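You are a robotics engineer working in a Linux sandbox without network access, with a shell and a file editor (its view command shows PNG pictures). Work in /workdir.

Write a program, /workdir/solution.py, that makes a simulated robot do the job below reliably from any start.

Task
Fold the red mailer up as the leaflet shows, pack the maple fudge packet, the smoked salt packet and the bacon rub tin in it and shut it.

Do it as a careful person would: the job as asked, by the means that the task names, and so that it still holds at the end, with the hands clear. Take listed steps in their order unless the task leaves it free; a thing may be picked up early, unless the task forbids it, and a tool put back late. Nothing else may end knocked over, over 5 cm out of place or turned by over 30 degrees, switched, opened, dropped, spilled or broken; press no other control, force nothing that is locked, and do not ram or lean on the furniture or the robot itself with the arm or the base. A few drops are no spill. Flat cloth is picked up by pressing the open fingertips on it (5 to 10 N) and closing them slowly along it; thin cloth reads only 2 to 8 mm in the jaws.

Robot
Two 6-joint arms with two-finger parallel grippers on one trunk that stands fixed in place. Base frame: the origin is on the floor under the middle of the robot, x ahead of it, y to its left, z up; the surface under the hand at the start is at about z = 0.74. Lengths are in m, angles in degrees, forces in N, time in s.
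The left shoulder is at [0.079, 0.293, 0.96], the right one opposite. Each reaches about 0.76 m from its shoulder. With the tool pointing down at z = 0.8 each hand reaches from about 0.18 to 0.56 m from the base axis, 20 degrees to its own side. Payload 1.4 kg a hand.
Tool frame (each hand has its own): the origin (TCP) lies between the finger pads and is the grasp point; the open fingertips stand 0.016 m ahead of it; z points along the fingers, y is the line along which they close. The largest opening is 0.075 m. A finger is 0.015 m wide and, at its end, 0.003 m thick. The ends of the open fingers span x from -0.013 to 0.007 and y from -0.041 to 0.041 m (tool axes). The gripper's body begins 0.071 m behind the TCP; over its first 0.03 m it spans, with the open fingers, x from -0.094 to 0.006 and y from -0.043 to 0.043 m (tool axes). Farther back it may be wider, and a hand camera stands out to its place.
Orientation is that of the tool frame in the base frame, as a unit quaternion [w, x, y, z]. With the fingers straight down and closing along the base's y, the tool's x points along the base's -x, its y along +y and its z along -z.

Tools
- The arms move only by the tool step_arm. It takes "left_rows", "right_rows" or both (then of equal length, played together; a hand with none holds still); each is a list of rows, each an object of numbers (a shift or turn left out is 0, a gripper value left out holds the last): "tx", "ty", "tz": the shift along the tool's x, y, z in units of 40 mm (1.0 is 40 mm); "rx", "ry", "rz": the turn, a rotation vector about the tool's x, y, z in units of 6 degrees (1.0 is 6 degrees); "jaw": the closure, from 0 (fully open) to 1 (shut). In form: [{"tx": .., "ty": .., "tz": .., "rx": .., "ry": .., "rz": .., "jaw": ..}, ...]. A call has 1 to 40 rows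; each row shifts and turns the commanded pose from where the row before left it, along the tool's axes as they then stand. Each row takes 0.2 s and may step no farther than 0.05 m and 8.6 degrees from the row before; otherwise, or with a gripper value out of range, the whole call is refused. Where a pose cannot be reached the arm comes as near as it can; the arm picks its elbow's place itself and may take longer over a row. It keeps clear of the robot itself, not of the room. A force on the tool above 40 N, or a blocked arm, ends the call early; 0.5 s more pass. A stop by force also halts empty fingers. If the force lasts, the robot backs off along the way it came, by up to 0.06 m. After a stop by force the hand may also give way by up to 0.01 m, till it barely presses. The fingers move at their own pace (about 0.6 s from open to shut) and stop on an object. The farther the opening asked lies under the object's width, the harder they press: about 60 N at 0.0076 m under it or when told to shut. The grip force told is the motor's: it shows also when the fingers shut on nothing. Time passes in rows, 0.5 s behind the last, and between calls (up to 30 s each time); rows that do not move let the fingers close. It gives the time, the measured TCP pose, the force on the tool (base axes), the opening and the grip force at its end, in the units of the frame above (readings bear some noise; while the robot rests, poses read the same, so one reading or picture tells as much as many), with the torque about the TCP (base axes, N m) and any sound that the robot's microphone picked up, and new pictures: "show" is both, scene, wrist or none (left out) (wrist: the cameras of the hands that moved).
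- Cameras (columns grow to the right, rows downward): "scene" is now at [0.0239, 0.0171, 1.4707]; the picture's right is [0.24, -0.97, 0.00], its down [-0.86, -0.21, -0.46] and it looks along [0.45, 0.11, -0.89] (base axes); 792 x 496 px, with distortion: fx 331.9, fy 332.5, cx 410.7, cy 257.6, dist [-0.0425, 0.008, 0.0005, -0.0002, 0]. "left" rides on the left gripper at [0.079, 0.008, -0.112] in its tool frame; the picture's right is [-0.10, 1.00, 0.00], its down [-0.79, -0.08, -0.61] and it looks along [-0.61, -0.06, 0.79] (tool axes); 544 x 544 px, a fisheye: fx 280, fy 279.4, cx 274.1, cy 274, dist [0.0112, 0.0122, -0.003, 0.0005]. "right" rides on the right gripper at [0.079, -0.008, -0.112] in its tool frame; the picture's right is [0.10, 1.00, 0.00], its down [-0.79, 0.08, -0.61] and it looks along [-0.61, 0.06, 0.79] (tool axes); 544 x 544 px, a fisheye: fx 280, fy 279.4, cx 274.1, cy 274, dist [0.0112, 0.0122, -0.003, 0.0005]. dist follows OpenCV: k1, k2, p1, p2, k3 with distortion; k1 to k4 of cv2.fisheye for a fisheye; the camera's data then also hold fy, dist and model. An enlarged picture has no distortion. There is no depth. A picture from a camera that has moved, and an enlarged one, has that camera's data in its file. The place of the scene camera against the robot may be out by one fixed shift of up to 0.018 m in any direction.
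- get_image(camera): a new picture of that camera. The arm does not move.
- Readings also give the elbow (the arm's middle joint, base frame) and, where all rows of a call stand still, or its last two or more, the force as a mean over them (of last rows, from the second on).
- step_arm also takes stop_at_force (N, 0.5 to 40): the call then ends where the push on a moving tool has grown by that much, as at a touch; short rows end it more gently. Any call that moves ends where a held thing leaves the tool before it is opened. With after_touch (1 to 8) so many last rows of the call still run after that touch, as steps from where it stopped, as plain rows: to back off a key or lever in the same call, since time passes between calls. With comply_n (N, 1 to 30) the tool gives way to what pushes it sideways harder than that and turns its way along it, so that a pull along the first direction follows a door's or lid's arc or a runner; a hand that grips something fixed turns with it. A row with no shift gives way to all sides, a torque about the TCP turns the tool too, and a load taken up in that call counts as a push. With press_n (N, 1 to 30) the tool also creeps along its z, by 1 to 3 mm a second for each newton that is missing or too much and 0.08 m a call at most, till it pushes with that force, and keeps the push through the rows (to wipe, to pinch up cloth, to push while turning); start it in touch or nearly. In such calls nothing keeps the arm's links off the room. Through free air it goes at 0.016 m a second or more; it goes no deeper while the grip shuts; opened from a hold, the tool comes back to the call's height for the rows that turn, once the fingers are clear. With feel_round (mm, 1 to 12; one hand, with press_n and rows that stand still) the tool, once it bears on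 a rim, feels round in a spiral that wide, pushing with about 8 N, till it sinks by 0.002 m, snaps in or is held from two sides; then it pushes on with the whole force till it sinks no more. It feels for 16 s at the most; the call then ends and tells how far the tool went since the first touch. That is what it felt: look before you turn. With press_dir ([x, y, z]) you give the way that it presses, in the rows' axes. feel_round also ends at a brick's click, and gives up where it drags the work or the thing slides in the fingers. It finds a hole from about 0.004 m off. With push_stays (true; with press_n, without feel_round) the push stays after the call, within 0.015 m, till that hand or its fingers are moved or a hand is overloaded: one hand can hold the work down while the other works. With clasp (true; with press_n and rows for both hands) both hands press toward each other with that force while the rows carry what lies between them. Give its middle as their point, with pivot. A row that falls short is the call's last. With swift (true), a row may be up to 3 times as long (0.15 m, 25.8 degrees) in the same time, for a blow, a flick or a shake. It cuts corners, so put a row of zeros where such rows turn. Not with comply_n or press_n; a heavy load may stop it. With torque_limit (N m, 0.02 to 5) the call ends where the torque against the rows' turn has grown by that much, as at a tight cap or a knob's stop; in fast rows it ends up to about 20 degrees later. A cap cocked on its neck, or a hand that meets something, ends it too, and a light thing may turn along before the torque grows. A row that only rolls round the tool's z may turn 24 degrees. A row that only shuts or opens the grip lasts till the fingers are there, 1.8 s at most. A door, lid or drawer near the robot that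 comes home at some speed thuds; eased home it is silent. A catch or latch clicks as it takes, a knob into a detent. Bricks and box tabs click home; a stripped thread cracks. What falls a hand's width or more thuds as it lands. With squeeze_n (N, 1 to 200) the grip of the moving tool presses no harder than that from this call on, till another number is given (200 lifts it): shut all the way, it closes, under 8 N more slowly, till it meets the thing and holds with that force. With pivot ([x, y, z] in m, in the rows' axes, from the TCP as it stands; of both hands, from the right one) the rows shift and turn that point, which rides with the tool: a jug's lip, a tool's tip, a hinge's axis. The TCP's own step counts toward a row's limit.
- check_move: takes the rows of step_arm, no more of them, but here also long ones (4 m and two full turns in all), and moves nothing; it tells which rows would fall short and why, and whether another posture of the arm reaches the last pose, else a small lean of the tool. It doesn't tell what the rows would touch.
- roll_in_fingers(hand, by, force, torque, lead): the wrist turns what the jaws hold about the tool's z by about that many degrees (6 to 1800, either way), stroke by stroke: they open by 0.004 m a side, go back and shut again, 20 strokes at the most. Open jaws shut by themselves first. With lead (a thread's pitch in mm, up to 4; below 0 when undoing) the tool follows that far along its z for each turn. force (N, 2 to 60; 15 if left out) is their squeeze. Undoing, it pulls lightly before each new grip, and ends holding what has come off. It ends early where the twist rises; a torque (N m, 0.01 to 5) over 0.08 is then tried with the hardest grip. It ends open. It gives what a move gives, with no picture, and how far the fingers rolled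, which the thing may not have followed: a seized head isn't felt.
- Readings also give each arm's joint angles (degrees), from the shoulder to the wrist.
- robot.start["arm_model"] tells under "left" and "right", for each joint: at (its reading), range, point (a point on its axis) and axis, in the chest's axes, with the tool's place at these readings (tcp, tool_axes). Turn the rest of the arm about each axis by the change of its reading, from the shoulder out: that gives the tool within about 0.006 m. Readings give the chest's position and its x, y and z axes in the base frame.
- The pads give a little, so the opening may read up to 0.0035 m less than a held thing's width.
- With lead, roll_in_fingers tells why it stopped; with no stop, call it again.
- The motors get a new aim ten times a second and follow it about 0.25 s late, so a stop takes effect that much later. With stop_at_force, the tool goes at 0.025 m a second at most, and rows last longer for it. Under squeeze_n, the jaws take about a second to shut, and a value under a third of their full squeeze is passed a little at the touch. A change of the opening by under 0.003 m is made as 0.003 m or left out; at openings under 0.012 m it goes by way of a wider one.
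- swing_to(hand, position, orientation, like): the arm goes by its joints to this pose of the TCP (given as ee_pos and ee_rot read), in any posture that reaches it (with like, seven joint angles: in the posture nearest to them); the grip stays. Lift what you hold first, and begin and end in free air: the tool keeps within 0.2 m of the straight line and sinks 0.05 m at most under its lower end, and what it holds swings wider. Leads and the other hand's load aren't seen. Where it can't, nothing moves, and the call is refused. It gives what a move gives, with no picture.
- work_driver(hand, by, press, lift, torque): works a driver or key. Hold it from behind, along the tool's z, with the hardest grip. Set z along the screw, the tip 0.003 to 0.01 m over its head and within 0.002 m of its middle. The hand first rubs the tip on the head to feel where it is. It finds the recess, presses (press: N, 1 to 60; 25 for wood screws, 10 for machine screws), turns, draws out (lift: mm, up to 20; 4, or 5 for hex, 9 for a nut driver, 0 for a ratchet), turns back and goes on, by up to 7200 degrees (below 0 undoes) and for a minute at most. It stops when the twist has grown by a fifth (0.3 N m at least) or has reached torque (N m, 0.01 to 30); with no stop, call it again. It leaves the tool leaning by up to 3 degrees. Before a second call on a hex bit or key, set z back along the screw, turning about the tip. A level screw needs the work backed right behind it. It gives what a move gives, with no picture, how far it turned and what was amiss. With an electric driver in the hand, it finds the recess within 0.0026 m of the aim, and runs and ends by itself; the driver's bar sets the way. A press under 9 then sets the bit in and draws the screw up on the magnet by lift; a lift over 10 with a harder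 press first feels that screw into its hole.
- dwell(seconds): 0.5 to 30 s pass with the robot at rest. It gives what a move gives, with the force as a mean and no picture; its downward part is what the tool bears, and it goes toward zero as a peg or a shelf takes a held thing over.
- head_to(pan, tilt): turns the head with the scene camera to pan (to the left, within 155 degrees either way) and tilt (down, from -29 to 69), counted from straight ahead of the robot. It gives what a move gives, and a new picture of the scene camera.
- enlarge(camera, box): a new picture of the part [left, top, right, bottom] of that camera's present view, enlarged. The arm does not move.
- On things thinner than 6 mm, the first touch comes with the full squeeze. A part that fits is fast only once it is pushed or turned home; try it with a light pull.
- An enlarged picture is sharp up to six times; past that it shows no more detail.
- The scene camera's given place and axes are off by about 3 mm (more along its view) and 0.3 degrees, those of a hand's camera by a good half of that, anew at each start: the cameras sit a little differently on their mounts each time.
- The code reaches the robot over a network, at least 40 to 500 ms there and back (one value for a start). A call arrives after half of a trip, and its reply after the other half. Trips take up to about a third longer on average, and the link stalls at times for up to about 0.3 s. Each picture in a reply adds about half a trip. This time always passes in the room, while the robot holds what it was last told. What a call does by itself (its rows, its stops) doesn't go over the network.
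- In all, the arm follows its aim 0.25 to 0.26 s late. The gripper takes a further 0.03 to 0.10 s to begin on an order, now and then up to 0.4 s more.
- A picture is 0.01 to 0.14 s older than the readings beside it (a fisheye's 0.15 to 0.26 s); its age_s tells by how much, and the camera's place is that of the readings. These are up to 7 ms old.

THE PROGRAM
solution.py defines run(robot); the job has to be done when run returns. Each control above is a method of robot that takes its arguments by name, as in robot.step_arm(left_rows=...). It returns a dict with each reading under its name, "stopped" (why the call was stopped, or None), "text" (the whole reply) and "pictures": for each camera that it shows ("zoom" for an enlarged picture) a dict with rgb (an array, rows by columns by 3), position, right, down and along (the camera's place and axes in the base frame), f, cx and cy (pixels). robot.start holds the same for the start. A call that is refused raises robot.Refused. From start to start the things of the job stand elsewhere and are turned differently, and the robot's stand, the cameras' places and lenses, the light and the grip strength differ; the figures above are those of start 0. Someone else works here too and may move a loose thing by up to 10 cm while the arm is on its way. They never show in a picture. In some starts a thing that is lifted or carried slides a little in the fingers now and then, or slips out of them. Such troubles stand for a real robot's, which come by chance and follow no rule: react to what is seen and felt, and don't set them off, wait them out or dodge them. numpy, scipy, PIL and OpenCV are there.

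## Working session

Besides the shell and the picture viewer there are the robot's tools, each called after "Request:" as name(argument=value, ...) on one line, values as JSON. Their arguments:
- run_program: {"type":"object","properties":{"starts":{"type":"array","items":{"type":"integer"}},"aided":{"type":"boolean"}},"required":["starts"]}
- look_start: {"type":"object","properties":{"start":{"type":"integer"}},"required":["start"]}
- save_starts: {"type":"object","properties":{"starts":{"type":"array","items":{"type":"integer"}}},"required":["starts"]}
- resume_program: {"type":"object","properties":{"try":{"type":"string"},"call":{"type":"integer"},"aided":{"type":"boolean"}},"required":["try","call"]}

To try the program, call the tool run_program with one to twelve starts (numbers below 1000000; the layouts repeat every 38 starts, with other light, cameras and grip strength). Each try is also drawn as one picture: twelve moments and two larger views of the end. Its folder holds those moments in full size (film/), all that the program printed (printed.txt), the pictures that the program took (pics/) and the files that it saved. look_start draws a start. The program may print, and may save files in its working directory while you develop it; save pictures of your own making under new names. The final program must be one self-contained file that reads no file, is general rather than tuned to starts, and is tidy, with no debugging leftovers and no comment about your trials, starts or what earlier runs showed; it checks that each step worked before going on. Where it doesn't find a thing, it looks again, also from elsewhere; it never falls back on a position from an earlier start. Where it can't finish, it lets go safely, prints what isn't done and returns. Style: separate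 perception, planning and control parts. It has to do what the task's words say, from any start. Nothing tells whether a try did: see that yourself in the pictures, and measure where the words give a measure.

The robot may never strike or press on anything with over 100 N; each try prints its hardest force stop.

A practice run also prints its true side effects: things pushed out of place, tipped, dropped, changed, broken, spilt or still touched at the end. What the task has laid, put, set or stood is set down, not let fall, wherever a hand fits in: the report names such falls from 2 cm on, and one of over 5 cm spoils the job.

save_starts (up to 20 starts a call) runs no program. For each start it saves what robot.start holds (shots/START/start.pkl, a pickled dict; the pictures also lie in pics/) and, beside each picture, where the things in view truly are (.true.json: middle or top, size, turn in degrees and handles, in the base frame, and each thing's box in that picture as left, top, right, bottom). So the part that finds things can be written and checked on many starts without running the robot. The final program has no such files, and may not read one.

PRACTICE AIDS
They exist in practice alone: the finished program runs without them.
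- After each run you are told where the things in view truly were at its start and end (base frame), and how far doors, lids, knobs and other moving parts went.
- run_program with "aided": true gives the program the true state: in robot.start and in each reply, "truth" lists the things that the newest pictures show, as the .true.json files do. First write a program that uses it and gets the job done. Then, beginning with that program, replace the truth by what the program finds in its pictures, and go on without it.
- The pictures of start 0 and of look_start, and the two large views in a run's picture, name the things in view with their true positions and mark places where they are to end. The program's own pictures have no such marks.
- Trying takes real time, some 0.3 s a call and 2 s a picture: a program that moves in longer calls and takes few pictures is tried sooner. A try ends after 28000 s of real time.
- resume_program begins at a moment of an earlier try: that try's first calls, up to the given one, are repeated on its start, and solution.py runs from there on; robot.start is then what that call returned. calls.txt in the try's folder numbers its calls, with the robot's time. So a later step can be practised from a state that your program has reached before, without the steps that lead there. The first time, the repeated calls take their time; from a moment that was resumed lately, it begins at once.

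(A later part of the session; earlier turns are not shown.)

```bash
cd /workdir/dev; cat src/00_head.py src/10_model.py src/20_control.py
```

```text
"""Folds the red mailer, packs the two packets and the tin in it and shuts it.

Lengths are in millimetres, angles in degrees and forces in newtons. The world frame is the
robot's base frame, lifted to the table top. The mailer's frame lies under the middle of its
bottom, with x to the right, y toward the lid and z up. A hand's frame is the tool frame, moved
to the ends of the fingers.
"""
import contextlib
import itertools
import re

import cv2
import numpy as np
from scipy.spatial import cKDTree
from scipy.spatial.transform import Rotation

HANDS = ("left", "right")
TABLE_HEIGHT = 740.0
X, Y, Z = np.eye(3)


class Failure(Exception):
    """The job cannot be finished."""


class Setback(Failure):
    """A step went wrong and may be tried again."""


# ==========================================================================================
# Geometry
# ==========================================================================================

def vec(*values):
    return np.array(values, float)


def norm(v):
    return float(np.linalg.norm(v))


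def unit(v):
    return np.asarray(v, float) / norm(v)


def sin(degrees):
    return np.sin(np.radians(degrees))


def cos(degrees):
    return np.cos(np.radians(degrees))


def tan(degrees):
    return np.tan(np.radians(degrees))


def wrap(degrees):
    return (degrees + 180.0) % 360.0 - 180.0


def bearing(v):
    return float(np.degrees(np.arctan2(v[1], v[0])))


def steps(first, last, size):
    """Values from first to last, at most `size` apart."""
    return np.linspace(first, last, int(abs(last - first) / size + 0.999) + 1)


def between(keys, at):
    """Interpolates in a table that maps numbers to tuples."""
    return [float(np.interp(at, list(keys), column)) for column in zip(*keys.values())]


def cross(a, b):
    return a[..., [1, 2, 0]] * b[..., [2, 0, 1]] - a[..., [2, 0, 1]] * b[..., [1, 2, 0]]


def skew(v):
    return np.array([[0.0, -v[2], v[1]], [v[2], 0.0, -v[0]], [-v[1], v[0], 0.0]])


def rot_exp(w):
    """Rotation matrix of a rotation vector in radians."""
    angle = float(np.sqrt(w[0] * w[0] + w[1] * w[1] + w[2] * w[2]))
    if angle < 1e-12:
        return np.eye(3)
    k = skew(np.asarray(w) / angle)
    return np.eye(3) + np.sin(angle) * k + (1 - np.cos(angle)) * (k @ k)


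def rot_log(R):
    """Rotation vector in radians of a rotation matrix."""
    v = np.array([R[2, 1] - R[1, 2], R[0, 2] - R[2, 0], R[1, 0] - R[0, 1]]) / 2
    sine, cosine = norm(v), (np.trace(R) - 1) / 2
    if cosine < -0.99:
        return Rotation.from_matrix(R).as_rotvec()
    return v if sine < 1e-9 else v * np.arctan2(sine, cosine) / sine


def turn(axis, degrees):
    return rot_exp(unit(axis) * np.radians(degrees))


def world_point(metres):
    """A point given in the robot's base frame, in the world frame."""
    return np.asarray(metres, float) * 1000 - TABLE_HEIGHT * Z


class Pose:
    """A rigid frame: origin p and axes R."""

    def __init__(self, p=(0, 0, 0), R=None):
        self.p = np.asarray(p, float)
        self.R = np.eye(3) if R is None else R

    @staticmethod
    def flat(x, y, yaw):
        return Pose((x, y, 0), turn(Z, yaw))

    @staticmethod
    def hinged(point, axis, degrees):
        """The motion that turns about an axis through a point."""
        R = turn(axis, degrees)
        return Pose(point - R @ point, R)

    @property
    def yaw(self):
        return bearing(self.R[:, 0])

    def __matmul__(self, other):
        return Pose(self.p + self.R @ other.p, self.R @ other.R)

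    def __call__(self, points):
        return np.asarray(points, float) @ self.R.T + self.p

    def inverse(self):
        return Pose(-self.R.T @ self.p, self.R.T)

    def shifted(self, shift):
        return Pose(self.p + shift, self.R)

    def nudged(self, twist):
        """Shifted by twist[:3] and turned about its own origin by twist[3:] (radians)."""
        return Pose(self.p + twist[:3], rot_exp(twist[3:]) @ self.R)

    def twist_to(self, other):
        return np.r_[other.p - self.p, rot_log(other.R @ self.R.T)]


WORLD = Pose()


# ==========================================================================================
# Models of the mailer and of the robot
# ==========================================================================================

CARD = 2.6
CREASE_TORQUE = 1.8  # N mm for each mm of a crease that is being bent
LEFT, RIGHT = -1, 1
SIDE_NAME = {LEFT: "left", RIGHT: "right"}


class Panel:
    """A stiff part of the blank: its outline as it lies flat, and the crease that carries it."""

    def __init__(self, parent, hinge, outward, outline):
        self.parent = parent
        self.hinge = vec(*hinge, CARD / 2)
        self.outward = vec(*outward, 0)
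        self.axis = cross(self.outward, Z)
        outline = np.array(outline, float)
        if np.sum(outline[:, 0] * np.roll(outline[:, 1], -1) - outline[:, 1] * np.roll(outline[:, 0], -1)) < 0:
            outline = outline[::-1]
        self.outline = np.c_[outline, np.full(len(outline), CARD / 2)]
        self.torque = CREASE_TORQUE * np.ptp(self.outline @ self.axis)


def mailer_panels():
    """The panels of the blank, each after the one that it hangs on."""
    def across(half):
        return half + [(-x, y) for x, y in half[::-1] if x]

    def along(half):
        return half + [(x, -y) for x, y in half[::-1]]

    panels = {
        "bottom": Panel(None, (0, 0), (1, 0), across([(98.3, -56.5), (98.3, 56.5)])),
        "front wall": Panel("bottom", (0, -56.5), (0, -1), across(
            [(0, -108.5), (6, -110.5), (9.5, -115), (10, -119), (95.3, -119), (95.3, -56.5)])),
        "back wall": Panel("bottom", (0, 56.5), (0, 1), across([(95.3, 56.5), (95.3, 119.6)])),
        "lid": Panel("back wall", (0, 119.6), (0, 1), across([(87.6, 119.6), (87.6, 229.3)])),
        "tuck flap": Panel("lid", (0, 229.3), (0, 1), across(
            [(82.7, 229.3), (82.7, 263), (81, 271.5), (76.3, 278.7), (69, 283.5), (60.7, 285.2)])),
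    }
    ear = [(95, 59.5), (143.5, 59.5), (147.5, 63.5), (147.5, 101.7), (122.5, 115.3), (95, 117.3)]
    wing = [(87.3, 121.5), (97, 123), (106, 127.5), (115, 134), (124, 143.5), (141.3, 168),
            (141.3, 203), (87.3, 222)]
    right_half = {
        "front ear": ("front wall", (95, -88), [(x, -y) for x, y in ear]),
        "back ear": ("back wall", (95, 88), ear),
        "outer wall": ("bottom", (98.3, 0), along([(98.3, 58), (161.4, 58)])),
        "wall top": ("outer wall", (161.4, 0), along([(161.4, 54), (168.1, 54)])),
        "inner wall": ("wall top", (168.1, 0), along([(168.1, 53.7), (230.4, 50.8)])),
        "lid wing": ("lid", (87.3, 175), wing),
    }
    for side, prefix in SIDE_NAME.items():
        for name, (parent, hinge, outline) in right_half.items():
            parent = f"{prefix} {parent}" if parent in right_half else parent
            panels[f"{prefix} {name}"] = Panel(parent, (side * hinge[0], hinge[1]), (side, 0),
                                               [(side * x, y) for x, y in outline])
    return panels


PANELS = mailer_panels()
CREASES = [name for name in PANELS if name != "bottom"]


def part(side, name):
    return f"{SIDE_NAME[side]} {name}"


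def hangs_on(name, creases):
    """Whether one of these creases carries the panel."""
    return name is not None and (name in creases or hangs_on(PANELS[name].parent, creases))


def fold(angles):
    """For each panel, the motion that takes it from the flat blank to its folded place."""
    motions = {"bottom": Pose()}
    for name in CREASES:
        panel, angle = PANELS[name], angles.get(name, 0.0)
        motions[name] = motions[panel.parent]
        if angle:
            motions[name] = motions[name] @ Pose.hinged(panel.hinge, panel.axis, angle)
    return motions


class Item:
    """A thing to be packed. Its frame lies under its middle, with x along its length."""

    HEIGHT = 18.0

    def __init__(self, name, length, width, tint):
        self.name, self.length, self.width, self.tint = name, length, width, vec(*tint)
        self.round = length == width
        if self.round:
            corners = [(cos(angle), sin(angle), 0) for angle in range(0, 360, 15)]
        else:
            corners = [(1, 1, 0), (-1, 1, 0), (-1, -1, 0), (1, -1, 0)]
        self.outline = np.array(corners) * vec(length / 2, width / 2, 0)

    def nearest_alike(self, place, other):
        """The same place, counted so that it is turned least against the other."""
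        swing = 0 if self.round else (place.yaw - other.yaw + 90) % 180 - 90
        return Pose(place.p, turn(Z, other.yaw + swing))


FUDGE = Item("maple fudge packet", 78, 40, (0.3, -1.5))
SALT = Item("smoked salt packet", 66, 40, (-0.45, 0.45))
TIN = Item("bacon rub tin", 49, 49, (-0.6, -0.35))
ITEMS = (FUDGE, SALT, TIN)


class Chain:
    """Kinematics of one arm as its motors read it. Joint angles are in radians."""

    JOINTS = [0, 1, 3, 4, 5, 6]
    FINGER_END = 16.0

    def __init__(self, model, chest):
        self.q0 = np.radians(model["at"])[self.JOINTS]
        self.limits = np.radians(model["range"])[self.JOINTS]
        self.points = chest(np.array(model["point"])[self.JOINTS] * 1000)
        self.axes = np.array([chest.R @ unit(model["axis"][i]) for i in self.JOINTS])
        axes = Rotation.from_matrix(np.array(model["tool_axes"]).T).as_matrix()
        self.hand = chest @ Pose(np.array(model["tcp"]) * 1000, axes) @ Pose(self.FINGER_END * Z)
        self._k = np.array([skew(axis) for axis in self.axes])
        self._kk = self._k @ self._k

    def links(self, q):
        """The hand's pose, and a point on each joint's axis with the axis itself."""
        d = (q - self.q0)[:, None, None]
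        turns = np.eye(3) + np.sin(d) * self._k + (1 - np.cos(d)) * self._kk
        R, t = np.eye(3), np.zeros(3)
        axes, points = np.empty((6, 3)), np.empty((6, 3))
        for i in range(6):
            axes[i], points[i] = R @ self.axes[i], R @ self.points[i] + t
            R = R @ turns[i]
            t = points[i] - R @ self.points[i]
        return Pose(t, R) @ self.hand, points, axes

    def forward(self, q):
        """The hand's pose and its Jacobian."""
        hand, points, axes = self.links(q)
        return hand, np.vstack([cross(axes, hand.p - points).T, axes.T])

    def inverse(self, goal, q, forward=None, margin=0.0):
        """The joint angles that come nearest to the goal from the guess q, and the miss."""
        forward = forward or self.forward
        weight = vec(1, 1, 1, 100, 100, 100)
        low, high = self.limits[:, 0] + margin, self.limits[:, 1] - margin
        q = np.clip(q, low, high)
        for _ in range(40):
            hand, J = forward(q)
            error, J = hand.twist_to(goal) * weight, J * weight[:, None]
            slope = J.T @ error
            J = J * ~((q <= low) & (slope < 0) | (q >= high) & (slope > 0))
            step = np.linalg.solve(J.T @ J + (10 + 2 * norm(error)) * np.eye(6), J.T @ error)
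            size = np.abs(step).max()
            if size < 2e-5:
                break
            q = np.clip(q + step * min(1.0, 0.4 / size), low, high)
        return q, norm(error)

    def guess(self, goal):
        """An elbow-up posture from which the inverse kinematics find the goal."""
        azimuth = np.radians(bearing(goal.p - self.points[0]))
        if self.axes[0][2] < 0:
            azimuth = -azimuth
        return np.r_[azimuth, np.radians([40, 85, 55, 90, 0])]


# ==========================================================================================
# Control
# ==========================================================================================

OPEN = 75.0


class Blocked(Setback):
    """The robot ended a motion early."""


class Way:
    """A point of a hand's path: its pose, its opening, and the force and torque that it is to exert."""

    def __init__(self, pose, force=(0, 0, 0), width=None, torque=(0, 0, 0)):
        self.pose, self.width = pose, width
        self.force, self.torque = np.asarray(force, float), np.asarray(torque, float)

    @property
    def load(self):
        return np.r_[self.force, self.torque]

    def seen_from(self, frame):
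        """The same way, given in the frame in which `frame` places this one's."""
        return Way(frame @ self.pose, frame.R @ self.force, self.width, frame.R @ self.torque)


class Arm:
    """One arm. It turns paths into rows that allow for its soft and sticky joints."""

    STIFFNESS = vec(80, 80, 80, 10, 10, 10) * 1000
    DEAD_BAND = np.radians([0.35, 1.5, 0.95, 0.8, 0.8, 0.8])
    LIMIT_MARGIN, MOST_BEND, MOST_LAG = np.radians(2.0), np.radians(13.5), 138.0
    STAND_CORNER = vec(164, 167)  # x and z, with the margin that the robot keeps from its stand
    FINGER_SPHERES = [(0, 1.5, -6, 8), (-4, 3, -17, 12), (-11, 4, -33, 18), (-6, 8, -55, 17), (-34, 8, -58, 22),
                      (-12, 10, -76, 21), (-42, 10, -78, 21), (-72, 10, -80, 21)]
    GRIPPER_SPHERES = [(x, y, -102, 27) for x in (-16, -44, -72) for y in (-22, 22)] + [
        (-44, 0, -135, 36), (-44, 0, -170, 36), (15, 0, -138, 15), (38, 0, -138, 15), (60, 0, -138, 15),
        (89, 0, -140, 24)]

    def __init__(self, name, start):
        self.name = name
        chest = Pose(world_point(start["chest position"]), np.array(start["chest axes"]).T)
        self.chain = Chain(start["arm_model"][name], chest)
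        self.joint_offsets, self.stand = np.zeros(6), Pose()
        self.bands = np.array([self.DEAD_BAND, self.DEAD_BAND])
        self.read(start)
        self.restart()
        self.width_sent = self.width

    def read(self, reply):
        w, x, y, z = reply[f"{self.name}_ee_rot"]
        tool = Pose(world_point(reply[f"{self.name}_ee_pos"]), Rotation.from_quat([x, y, z, w]).as_matrix())
        self.reading = tool @ Pose(Chain.FINGER_END * Z)
        joints = np.radians(reply[f"{self.name}_joint angles"])[Chain.JOINTS]
        self.q = self.chain.inverse(self.reading, joints)[0]
        self.width = reply[f"{self.name}_width"] * 1000
        self.sensed_force = np.array(reply[f"{self.name}_contact_force"], float)

    def restart(self):
        """Take the pose that is read as the one that is commanded."""
        self.aim, self.aim_q, self.goal_q = self.reading, self.q, self.q
        self.heading, self.load = np.zeros(6), np.zeros(6)

    def forward(self, q):
        """The hand's true pose at these joint readings, and its Jacobian."""
        hand, J = self.chain.forward(q + self.joint_offsets)
        return self.stand @ hand, J

    @property
    def pose(self):
        return self.forward(self.q)[0]

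    @property
    def goal(self):
        return self.forward(self.goal_q)[0]

    def solve(self, pose, q=None):
        """Joint readings for a true pose, and by how much they miss it."""
        return self.chain.inverse(pose, self.chain.guess(pose) if q is None else q, self.forward, self.LIMIT_MARGIN)

    def spheres(self, q=None, width=None, upper_arm=True):
        """Centres and radii of spheres that cover the arm and its gripper."""
        hand, points, axes = self.chain.links((self.q if q is None else q) + self.joint_offsets)
        half = (self.width if width is None else width) / 2
        gripper = [(x, side * (half + y), z, r) for side in (-1, 1) for x, y, z, r in self.FINGER_SPHERES]
        gripper = np.array(gripper + self.GRIPPER_SPHERES)
        motor = points[4] + 30 * axes[4] * np.sign((points[4] - points[5]) @ axes[4])
        centres, radii = [hand(gripper[:, :3]), motor], [gripper[:, 3], [38]]
        for joint, count, radius in ((1, 6 * upper_arm, 50), (2, 7, 44), (3, 2, 40), (4, 2, 38)):
            centres.append(np.linspace(points[joint], points[joint + 1], count))
            radii.append(np.full(count, radius))
        return self.stand(np.vstack(centres)), np.concatenate(radii)

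    def bend(self, q, load):
        """How far a load at the hand bends each joint."""
        return self.chain.forward(q)[1].T @ load / self.STIFFNESS

    def strain(self, q, bend):
        """The share that this bend has of the most that the robot allows."""
        lag = self.chain.forward(q + bend)[0].p - self.chain.forward(q)[0].p
        return max(np.abs(bend).max() / self.MOST_BEND, norm(lag) / self.MOST_LAG)

    def stand_gap(self, q, width):
        """How far the robot reckons the arm to be from its stand, and the direction away from that."""
        centres, radii = self.spheres(q - self.joint_offsets, width, upper_arm=False)
        beyond = self.stand.inverse()(centres)[:, [0, 2]] - self.STAND_CORNER
        beyond = np.maximum(beyond, np.minimum(beyond.max(1), 0)[:, None])
        gaps = np.where(beyond.max(1) > 0, np.hypot(*beyond.T), beyond.max(1)) - radii
        x, z = beyond[gaps.argmin()]
        return gaps.min(), unit(vec(x, 0, z)) if max(x, z) > 0 else X

    def ease(self, ways, least=0.0):
        """How far the ways stay from the arm's limits, in about degrees; no use going on under `least`."""
        ease, q = 30.0, None
        for way in ways:
            q, miss = self.solve(way.pose, q)
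            joints, (low, high) = np.degrees(q), np.degrees(self.chain.limits).T
            ease = min(ease, (joints - low).min() - 2, (high - joints).min() - 2, (joints[2] - 22) / 2, 146 - joints[2],
                       80 - abs(joints[4] - 90), self.stand_gap(q, way.width)[0] / 2 + 3, 30 - 30 * miss)
            if way.load.any():
                bend = self.bend(q, way.load)
                ease = min(ease, 62 - 54 * self.strain(q, bend), self.stand_gap(q + bend, way.width)[0] / 2 + 12)
            if ease < least:
                break
        return ease

    def rows_along(self, ways, step, swing):
        """For each way, the rows of a straight line to it, at most `step` mm and `swing` degrees each."""
        legs, pose, load, width = [], self.goal, self.load, self.width_sent
        for way in ways:
            twist, end_width = pose.twist_to(way.pose), width if way.width is None else way.width
            ramp = 2 if norm(load[:3]) < 1 and norm(way.force) > 9 else 1  # meet the work slowly
            count = int(max(norm(twist[:3]) / step, np.degrees(norm(twist[3:])) / swing,
                            ramp * norm(way.force - load[:3]) / 4.5, abs(end_width - width) / 25) + 0.99) or 1
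            rows = []
            for share in np.arange(1, count + 1) / count:
                q = self.solve(pose.nudged(twist * share), self.goal_q)[0]
                rows += self._rows_to(q, load + (way.load - load) * share ** ramp, max(width, end_width))
                self._set_width(rows[-1], width + (end_width - width) * share, share == 1)
            legs.append(rows)
            pose, load, width = way.pose, way.load, end_width
        return legs

    def rows_by_joints(self, ways, step, swing):
        """Rows for a journey through free air, on which the joints turn evenly."""
        rows, width = [], max(self.width_sent, ways[-1].width or 0)
        for way in ways:
            first, last = self.goal_q, self.solve(way.pose)[0]
            shift = norm(way.pose.p - self.goal.p)
            count = int(max(shift / step, np.degrees(np.abs(last - first).max()) / swing)) + 1
            for share in np.arange(1, count + 1) / count:
                rows += self._rows_to(first + (last - first) * share, way.load, width)
        if ways[-1].width is not None:
            self._set_width(rows[0], ways[-1].width, True)
        return rows

    def _set_width(self, row, width, exact):
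        if abs(width - self.width_sent) > (0.01 if exact else 3.5):
            self.width_sent = width
            row["jaw"] = float(np.clip(1 - width / OPEN, 0, 1))

    def _rows_to(self, q, load, width):
        """Aim beyond q by the joints' dead bands and by what the load bends them, but clear of the stand."""
        self.heading = np.clip(self.heading + (q - self.goal_q) / np.radians(0.15), -1, 1)
        self.goal_q, self.load = q, load
        bend = self.bend(q, load)
        aim_q = q + bend / max(self.strain(q, bend), 1) + self.heading * np.where(self.heading > 0, *self.bands)
        gap, away = self.stand_gap(aim_q, width)
        if gap < 0:
            aim_q = self.chain.inverse(self.chain.forward(aim_q)[0].shifted(-gap * away), aim_q)[0]
        self.aim_q = np.clip(aim_q, *self.chain.limits.T)
        aim = self.chain.forward(self.aim_q)[0]
        to_tool = Pose(-Chain.FINGER_END * Z)
        change = (self.aim @ to_tool).inverse() @ aim @ to_tool
        self.aim = aim
        spin = rot_log(change.R)
        count = int(max(norm(change.p) / 49, np.degrees(norm(spin)) / 8.5)) + 1
        rows = []
        for i in range(count):
            shift = rot_exp(spin * i / count).T @ change.p
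            values = np.r_[shift / 40, np.degrees(spin) / 6] / count
            rows.append(dict(zip(("tx", "ty", "tz", "rx", "ry", "rz"), values.tolist())))
        return rows

    def learn_dead_bands(self):
        """At rest in free air, each joint trails its aim by its dead band."""
        trail = (self.aim_q - self.q) * self.heading
        for i in np.flatnonzero(np.abs(self.heading) == 1):
            band = self.bands[int(self.heading[i] < 0)]
            band[i] += 0.6 * (np.clip(trail[i], 0.2 * self.DEAD_BAND[i], 2 * self.DEAD_BAND[i]) - band[i])


class Body:
    """The robot: moves the two arms together and keeps their readings."""

    def __init__(self, robot):
        self.robot = robot
        self.arms = {name: Arm(name, robot.start) for name in HANDS}
        self.clicks = 0

    def move(self, hand, ways, step=12.0, swing=5.0, rest=1, **options):
        """Lead a hand in straight lines along its ways, then rest for some rows.

        Card that gives way between the fingers makes the robot stop as for a lost hold. The hand then goes on.
        """
        for _ in range(5):
            legs = self.arms[hand].rows_along(ways, step, swing)
            played = self._play(hand, sum(legs, []) + [{}] * rest, **options)
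            if played is None:
                return
            ways = ways[min(np.searchsorted(np.cumsum([len(leg) for leg in legs]), played), len(ways) - 1):]
        raise Blocked("the card does not follow the fingers")

    def travel(self, hand, ways):
        """Take a hand through free air along its ways."""
        if self._play(hand, self.arms[hand].rows_by_joints(ways, 35.0, 7.0) + [{}] * 2) is not None:
            raise Blocked("something went out of the fingers")
        self.arms[hand].learn_dead_bands()

    def wait(self, seconds):
        self._note(self.robot.dwell(seconds=seconds))

    def _play(self, hand, rows, **options):
        """Play rows. If the robot stops them for a lost hold, tell how many it has played."""
        for first in range(0, len(rows), 40):
            reply = self.robot.step_arm(**{f"{hand}_rows": rows[first:first + 40]}, **options)
            self._note(reply)
            if reply["stopped"]:
                self._restart(hand)
                lost = re.search(r"row (\d+).*left the tool", reply["stopped"])
                if lost:
                    return first + int(lost[1])
                raise Blocked(reply["stopped"])
            if f"{hand} hand out of reach" in reply["text"]:
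                self._command_anew(hand, reply)
                raise Blocked(f"the {hand} hand fell short")
        return None

    def _command_anew(self, hand, reply):
        """Where a hand fell short, the robot has changed its command: set that to the pose that is read."""
        self.arms[hand].restart()
        with contextlib.suppress(self.robot.Refused):
            self._note(self.robot.swing_to(hand=hand, position=reply[f"{hand}_ee_pos"],
                                           orientation=reply[f"{hand}_ee_rot"], like=reply[f"{hand}_joint angles"]))

    def _restart(self, hand):
        """A stop leaves both arms slack where they are. If the other was holding, it takes up its load again."""
        arm, other = sorted(self.arms.values(), key=lambda arm: arm.name != hand)
        hold = Way(other.goal, other.load[:3], None, other.load[3:])
        arm.restart()
        other.restart()
        arm.width_sent = arm.width
        if hold.load.any():
            self.move(other.name, [hold])

    def _note(self, reply):
        self.clicks += sum(line.count("click") for line in reply["text"].splitlines() if line.startswith("heard"))
        for arm in self.arms.values():
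            arm.read(reply)
```

```bash
cd /workdir/dev; cat src/30_vision.py
```

```text
# ==========================================================================================
# Perception: pictures, and the fit of the mailer's model to them
# ==========================================================================================

RED = 0.23


class Picture:
    """One picture with its lens, and the camera's place as the robot gives it."""

    def __init__(self, camera, data):
        self.camera, self.data = camera, data
        self.given = Pose(world_point(data["position"]), np.stack([data["right"], data["down"], data["along"]], 1))
        self.pose = self.given
        self.focal = vec(data["f"], data.get("fy", data["f"]))
        self.centre = vec(data["cx"], data["cy"])
        self.rgb = cv2.GaussianBlur(data["rgb"].astype(np.float32), (0, 0), 0.8)
        self.size = vec(*self.rgb.shape[1::-1])
        red, green, blue = np.moveaxis(self.rgb, 2, 0)
        total = red + green + blue + 15
        cut_off = np.clip((red - 215) / 30, 0, 1.2) * np.maximum(red - green - np.abs(green - blue), 0)
        self.redness = (red - green + cut_off) / total  # overexposure cuts the red off first
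        self.shade = np.log(total)

    def project(self, points):
        local = (points - self.pose.p) @ self.pose.R
        radius, depth = np.hypot(local[..., 0], local[..., 1]) + 1e-9, local[..., 2]
        k = self.data.get("dist", np.zeros(4))
        if self.data.get("model") == "fisheye":
            angle = np.arctan2(radius, depth)
            scale = angle * np.polyval([k[3], k[2], k[1], k[0], 1], angle ** 2) / radius
        else:
            depth = np.maximum(depth, 1.0)
            scale = np.polyval([k[1], k[0], 1], np.minimum(radius / depth, 2) ** 2) / depth
        return local[..., :2] * scale[..., None] * self.focal + self.centre

    def contains(self, pixels, margin=3):
        inside = ((pixels > margin) & (pixels < self.size - 1 - margin)).all(-1)
        if self.data.get("model") == "fisheye":
            inside &= np.linalg.norm(pixels - self.centre, axis=-1) < 1.07 * self.focal[0]
        return inside

    @staticmethod
    def sample(image, pixels):
        pixels = pixels.astype(np.float32)
        return cv2.remap(image, pixels[..., 0], pixels[..., 1], cv2.INTER_LINEAR, borderMode=cv2.BORDER_REPLICATE)


def inside_outline(points, outline):
    """Which of the points lie inside the polygon, going by x and y."""
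    a, b = outline, np.roll(outline, -1, 0)
    x, y = points[:, None, 0], points[:, None, 1]
    crossing = a[:, 0] + (y - a[:, 1]) * (b[:, 0] - a[:, 0]) / (b[:, 1] - a[:, 1] + 1e-9)
    return (((a[:, 1] > y) != (b[:, 1] > y)) & (x < crossing)).sum(1) % 2 == 1


def first_hits(eye, targets, places):
    """How far the eye sees toward each target till it meets a panel, and that panel's normal."""
    rays = (targets - eye) / np.linalg.norm(targets - eye, axis=1)[:, None]
    distance, normal = np.full(len(rays), np.inf), np.zeros_like(rays)
    for name, place in places.items():
        outline = PANELS[name].outline
        origin, local = place.inverse()(eye), rays @ place.R
        reach = (CARD / 2 - origin[2]) / (local[:, 2] + 1e-12)
        points = origin + local * reach[:, None]
        near = (points[:, :2] > outline[:, :2].min(0)) & (points[:, :2] < outline[:, :2].max(0))
        hit = np.flatnonzero(near.all(1) & (reach > 0) & (reach < distance))
        hit = hit[inside_outline(points[hit], outline)]
        distance[hit], normal[hit] = reach[hit], place.R[:, 2]
    return distance, normal


def hidden_by(spheres, eye, points):
    """Which of the points the eye cannot see for the spheres or for the robot's stand."""
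    centres, radii = spheres
    distance = np.linalg.norm(points - eye, axis=1)
    along = (points - eye) / distance[:, None] @ (centres - eye).T
    off = np.sum((centres - eye) ** 2, 1) - along ** 2
    around_eye = np.linalg.norm(centres - eye, axis=1) < radii + 20
    (edge, top), (x, _, z) = Arm.STAND_CORNER, (points - eye).T
    under_stand = (eye[2] > top) & ((edge + 8 - eye[0]) * z < (top - eye[2]) * x)
    return ((off < radii ** 2) & (along > 0) & (along < distance[:, None]) & ~around_eye).any(1) | under_stand


def outline_samples(outline, spacing=4.0):
    """Points along a panel's sides, the outward normals there, and which of them show the flutes' ends."""
    points, normals = [], []
    for a, b in zip(outline, np.roll(outline, -1, 0)):
        count = int(norm(b - a) / spacing) - 1
        if count > 0:
            points += list(np.linspace(a, b, count + 2)[1:-1])
            normals += [unit(cross(b - a, Z))] * count
    points, normals = np.array(points), np.array(normals)
    joined = np.any([inside_outline(points + 0.7 * normals, panel.outline) for panel in PANELS.values()], 0)
    return points, normals, ~joined & (np.abs(normals[:, 1]) > 0.7)


EDGE_SAMPLES = {name: outline_samples(panel.outline) for name, panel in PANELS.items()}


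class Edges:
    """The points on the panels' edges that a picture should show.

    Each is either on the border of the red, or on a stripe of cut flutes that lies before red,
    or on a mere step in the shade between two red faces.
    """

    def __init__(self, picture, places, spheres, names=PANELS):
        eye = picture.pose.p
        points = np.vstack([places[name](EDGE_SAMPLES[name][0]) for name in names])
        outward = np.vstack([EDGE_SAMPLES[name][1] @ places[name].R.T for name in names])
        fluted = np.concatenate([EDGE_SAMPLES[name][2] for name in names])
        counts = [len(EDGE_SAMPLES[name][0]) for name in names]
        normal = np.repeat([places[name].R[:, 2] for name in names], counts, 0)
        panel = np.repeat(list(names), counts)

        distance = np.linalg.norm(points - eye, axis=1)
        rays = (points - eye) / distance[:, None]
        away = cross(rays, cross(outward, normal))
        facing = np.linalg.norm(away, axis=1)
        away *= (np.sign(np.sum(away * outward, 1)) / (facing + 1e-9))[:, None]
        rim = normal * np.sign(np.sum(normal * away, 1))[:, None] * CARD / 2
        edge_on, backed = np.abs(np.sum(normal * rays, 1)) < 0.07, np.ones(len(points), bool)
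        backed[edge_on] = np.isfinite(first_hits(eye, (points - rim - 2.5 * away)[edge_on], places)[0])
        away[~backed], rim[~backed] = -away[~backed], -rim[~backed]
        backed[edge_on] = np.isfinite(first_hits(eye, (points - rim - 2.5 * away)[edge_on], places)[0])
        behind, behind_normal = first_hits(eye, points + rim + 2.5 * away, places)
        on_red = np.isfinite(behind)
        fluted &= np.sum(outward * rays, 1) < -0.35
        same_face = (np.abs(np.sum(behind_normal * normal, 1)) > 0.8) & (behind < distance + 14)
        seen = (first_hits(eye, points, places)[0] > distance - 5) | edge_on
        seen &= (behind > distance - 12) & ~same_face & (facing > 0.3) & backed
        points = points + rim * (~on_red * np.where(fluted, -1, 1))[:, None]
        seen &= picture.contains(picture.project(points), 6) & ~hidden_by(spheres, eye, points)

        self.points, self.panel = points[seen], panel[seen]
        self.border, self.stripe = ~on_red[seen], (on_red & fluted)[seen]
        self.distinct = self.border | self.stripe
        self.pixels = picture.project(self.points)
        slopes = np.stack([picture.project(self.points + 0.05 * axis) - self.pixels for axis in (X, Y, Z)], 2) / 0.05
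        along = np.einsum("nij,nj->ni", slopes, cross(outward, normal)[seen])
        across = along[:, ::-1] * [1, -1] / (np.linalg.norm(along, axis=1)[:, None] + 1e-12)
        self.across = across * np.sign(np.einsum("ni,nij,nj->n", across, slopes, away[seen]))[:, None]
        self.gradient = np.einsum("ni,nij->nj", self.across, slopes)
        self.scale = np.linalg.norm(self.gradient, axis=1)
        crowded = np.zeros(len(self.points), bool)
        for name in set(panel[edge_on]):
            crowded |= np.abs(places[name].inverse()(self.points)[:, 2] - CARD / 2) < 4
        self.noise = np.hypot(0.5, np.select([crowded, self.border, self.stripe], [1.8, 0.4, 0.6], 1.2) * self.scale)

    def responses(self, picture, offsets):
        """How well an edge of the expected kind shows at these offsets across each point's edge."""
        pixels = self.pixels[:, None] + offsets[:, None] * self.across[:, None]

        def on_both_sides(image, gap):
            step = (gap * self.across)[:, None]
            return picture.sample(image, pixels - step), picture.sample(image, pixels + step)

        gap = np.where(self.stripe, 2 + CARD / 2 * self.scale, 3)[:, None]
        inner, outer = on_both_sides(picture.redness, gap)
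        border = np.subtract(*on_both_sides(picture.redness, 1)) * (outer <= RED) / 0.15
        stripe = (np.minimum(inner, outer) - picture.sample(picture.redness, pixels)) * (outer > RED) / 0.18
        step = np.abs(np.subtract(*on_both_sides(picture.shade, 1))) * (outer > RED) / 0.15
        response = np.select([self.border[:, None], self.stripe[:, None]], [border, stripe], step)
        return response * (inner > RED) * picture.contains(pixels)

    def find(self, picture, reach):
        """For each point the offset of the best edge within its reach, and whether there is one."""
        offsets = np.arange(-int(reach.max()) - 1, int(reach.max()) + 1.1, 0.5)
        response = self.responses(picture, offsets)
        peak = np.zeros_like(response, bool)
        peak[:, 1:-1] = (response[:, 1:-1] >= response[:, :-2]) & (response[:, 1:-1] > response[:, 2:])
        nearness = np.exp(-0.5 * (offsets / reach[:, None]) ** 2) * (np.abs(offsets) <= reach[:, None])
        score = np.sqrt(np.clip(response, 0, 2)) * nearness * (peak & (response > 0.35))
        rows, best = np.arange(len(score)), np.clip(score.argmax(1), 1, len(offsets) - 2)
        before, at, after = (response[rows, best + i] for i in (-1, 0, 1))
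        fraction = np.clip(0.5 * (before - after) / np.minimum(before - 2 * at + after, -1e-6), -1, 1)
        return offsets[best] + 0.5 * fraction, score.max(1) > 0

    def evidence(self, picture, leeway=3.5):
        """What each point tells: an edge found within some millimetres counts for the model, none against it."""
        if not len(self.points):
            return np.zeros(0)
        reach = 1 + leeway * self.scale
        offsets, found = self.find(picture, reach)
        return (found * (1.7 - 0.7 * (offsets / reach) ** 2) - 0.7) * np.where(self.distinct, 1, 0.3)


class Tracker:
    """One estimate of the mailer's place and creases and of the errors of cameras and arms.

    The state holds, in millimetres and radians: the mailer's x, y and yaw; its crease angles;
    the scene camera's error; for each arm the offsets of its joints, of its stand and of its
    camera; and the play in the joints of the arm that took the newest picture. While the back
    wall is only slightly bent, the mailer may be tipped: it then rests on its lid.
    """

    PLACE, SCENE, PLAY = slice(0, 3), slice(19, 25), slice(61, 67)
    CREASE = {name: 3 + i for i, name in enumerate(CREASES)}
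    JOINTS = {"left": slice(25, 31), "right": slice(43, 49)}
    STAND = {"left": slice(31, 37), "right": slice(49, 55)}
    MOUNT = {"left": slice(37, 43), "right": slice(55, 61)}
    PLAY_SPREAD = np.radians(0.12)
    STAND_PIVOT = vec(400, 0, 0)
    ENOUGH = 0.55

    def __init__(self, arms):
        self.arms = arms
        arm = np.r_[[np.radians(1.8)] * 6, [1.5] * 3, [0.004] * 3, [1.2] * 3, [0.003] * 3]
        spread = np.r_[100, 100, 1, [0.01] * len(CREASES), [9] * 3, [0.006] * 3, arm, arm, [self.PLAY_SPREAD] * 6]
        self.state, self.cover, self.tipped = np.zeros(len(spread)), np.diag(spread ** 2), False

    @property
    def place(self):
        x, y, yaw = self.state[self.PLACE]
        return Pose.flat(x, y, np.degrees(yaw))

    @property
    def angles(self):
        return {name: float(np.degrees(self.state[i])) for name, i in self.CREASE.items()}

    def spread(self, crease):
        return float(np.degrees(np.sqrt(self.cover[self.CREASE[crease], self.CREASE[crease]])))

    def panel_places(self, angles=None, place=None):
        motions, place = fold(angles or self.angles), place or self.place
        if self.tipped:
            place = place @ motions["back wall"].inverse()
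        return {name: place @ motion for name, motion in motions.items()}

    def steady(self, creases):
        """The panels that stay in their places when these creases bend."""
        if self.tipped and "back wall" in creases:
            return [name for name in PANELS if hangs_on(name, ["back wall"])]
        return [name for name in PANELS if not hangs_on(name, creases)]

    def snapshot(self):
        return self.state.copy(), self.cover.copy(), self.tipped

    def restore(self, snapshot):
        self.state, self.cover, self.tipped = snapshot[0].copy(), snapshot[1].copy(), snapshot[2]

    def spheres(self):
        centres, radii = zip(*(arm.spheres() for arm in self.arms.values()))
        return np.vstack(centres), np.concatenate(radii)

    def _forget(self, index, value, spread):
        self.cover[index, :] = self.cover[:, index] = 0
        self.state[index], self.cover[index, index] = value, spread ** 2

    def expect_place(self, place, shift, swing):
        for i, (value, spread) in enumerate(zip((*place.p[:2], np.radians(place.yaw)),
                                                (shift, shift, np.radians(swing)))):
            self._forget(i, value, spread)

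    def expect_angle(self, crease, angle, spread):
        self._forget(self.CREASE[crease], np.radians(angle), np.radians(spread))

    def loosen(self, shift=2.0, swing=1.0, bend=1.0):
        """Allow for small motions since the last picture."""
        self.cover[:19, :19] += np.diag(np.r_[shift, shift, np.radians(swing), [np.radians(bend)] * 16] ** 2)

    def place_camera(self, picture):
        """Set the picture's camera, and the arms, to where the estimate has them."""
        for hand, arm in self.arms.items():
            arm.joint_offsets = self.state[self.JOINTS[hand]].copy()
            arm.stand = Pose(self.STAND_PIVOT).nudged(self.state[self.STAND[hand]]) @ Pose(-self.STAND_PIVOT)
        if picture.camera == "scene":
            picture.pose = picture.given.nudged(self.state[self.SCENE])
        else:
            arm = self.arms[picture.camera]
            mount = arm.reading.inverse() @ picture.given @ Pose().nudged(self.state[self.MOUNT[arm.name]])
            picture.pose = arm.forward(arm.q + self.state[self.PLAY])[0] @ mount

    def _jacobian(self, picture, edges, places):
        """How each edge point's offset in the picture changes with the state."""
        g, points = edges.gradient, edges.points
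        H = np.zeros((len(points), len(self.state)))

        def about(pivot):
            return cross(points - pivot, g)

        H[:, :2], H[:, 2] = g[:, :2], about(self.place.p)[:, 2]
        carried = {name: edges.panel == name for name in PANELS}
        for name in CREASES[::-1]:
            panel, place = PANELS[name], places[name]
            moved = carried[name] - float(self.tipped and name == "back wall")
            H[:, self.CREASE[name]] = about(place(panel.hinge)) @ (place.R @ panel.axis) * moved
            carried[panel.parent] = carried[panel.parent] | carried[name]
        if picture.camera == "scene":
            H[:, self.SCENE] = -np.c_[g, about(picture.pose.p)]
            return H
        hand, arm = picture.camera, self.arms[picture.camera]
        _, pivots, axes = arm.chain.links(arm.q + arm.joint_offsets)
        H[:, self.JOINTS[hand]] = H[:, self.PLAY] = -np.stack([about(p) @ a for p, a in zip(pivots, axes)], 1)
        H[:, self.STAND[hand]] = -np.c_[g, about(self.STAND_PIVOT)]
        H[:, self.MOUNT[hand]] = -np.c_[g @ picture.pose.R, about(picture.pose.p) @ picture.pose.R]
        return H

    def scan(self, picture, crease, span, spread):
        """Try a crease's angles over a span. One far from the last is taken only if the panels are seen there."""
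        angles, spheres, steady = self.angles, self.spheres(), self.steady([crease])
        self.place_camera(picture)

        def score(angle):
            edges = Edges(picture, self.panel_places({**angles, crease: angle}), spheres)
            evidence, change = edges.evidence(picture), (angle - angles[crease]) / spread
            seen = abs(change) < 1 or evidence[~np.isin(edges.panel, steady)].sum() > 4
            return evidence.sum() - 2.5 * np.log1p(change ** 2) - 1000 * (not seen)

        self.expect_angle(crease, max(steps(*span, 4), key=score), 4)

    def fit(self, picture, names=PANELS):
        """Fit the estimate to some panels in a picture, unless that shows too few of their edges."""
        for index in range(self.PLAY.start, self.PLAY.stop):
            self._forget(index, 0.0, self.PLAY_SPREAD)
        prior, information = self.state.copy(), np.linalg.inv(self.cover)
        spheres, share = self.spheres(), 0.0
        for trust in (2.5, 1.6, 1.0, 0.5, 0.25, 0.1, 0.0):
            self.place_camera(picture)
            places = self.panel_places()
            edges = Edges(picture, places, spheres, names)
            if edges.distinct.sum() < 30:
                share = 0.0
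                break
            H, noise = self._jacobian(picture, edges, places), edges.noise
            reach = np.clip(trust * np.sqrt(np.sum(H @ self.cover * H, 1)) + 2.5 * noise, 2, 50)
            offsets, found = edges.find(picture, reach)
            step = np.zeros(len(prior))
            for width in (1.0, 0.7, 0.5, 0.35, 0.3):
                misfit = (offsets - H @ step) / np.maximum(width * reach, noise)
                weight = found / (1 + misfit ** 2) ** 2 / (3 * noise) ** 2
                posterior = information + (H.T * weight) @ H
                step = np.linalg.solve(posterior, H.T @ (weight * offsets) + information @ (prior - self.state))
            self.state = self.state + step
            share = float(np.mean((found & (np.abs(offsets - H @ step) < 2 * noise))[edges.distinct]))
        if share > self.ENOUGH:
            self.cover = np.linalg.inv(posterior)
        else:
            self.state = prior
        self.state[self.PLAY] = 0
        self.place_camera(picture)
        self.share = share  #dev
        return share > self.ENOUGH

    def measure(self, picture, creases):
        """Fit the mailer's place, and the angles of these creases however far they are off."""
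        before, fits = self.snapshot(), []
        may_rock = "back wall" in creases and self.angles["back wall"] < 60 and self.angles["front wall"] > 60
        for tipped in (False, True) if may_rock else (self.tipped,):
            self.restore(before)
            self.tipped = tipped
            if self.fit(picture, self.steady(creases)):
                for crease in creases:
                    self.scan(picture, crease, (0 if crease == "back wall" else -44 if "ear" in crease else -20, 132), 8)
                if creases:
                    self.fit(picture)
                fits.append((Edges(picture, self.panel_places(), self.spheres()).evidence(picture).sum(), self.snapshot()))
        self.restore(max(fits, key=lambda fit: fit[0])[1] if fits else before)
        self.place_camera(picture)
        self.fits = [round(fit[0]) for fit in fits]  #dev
        return bool(fits)
```

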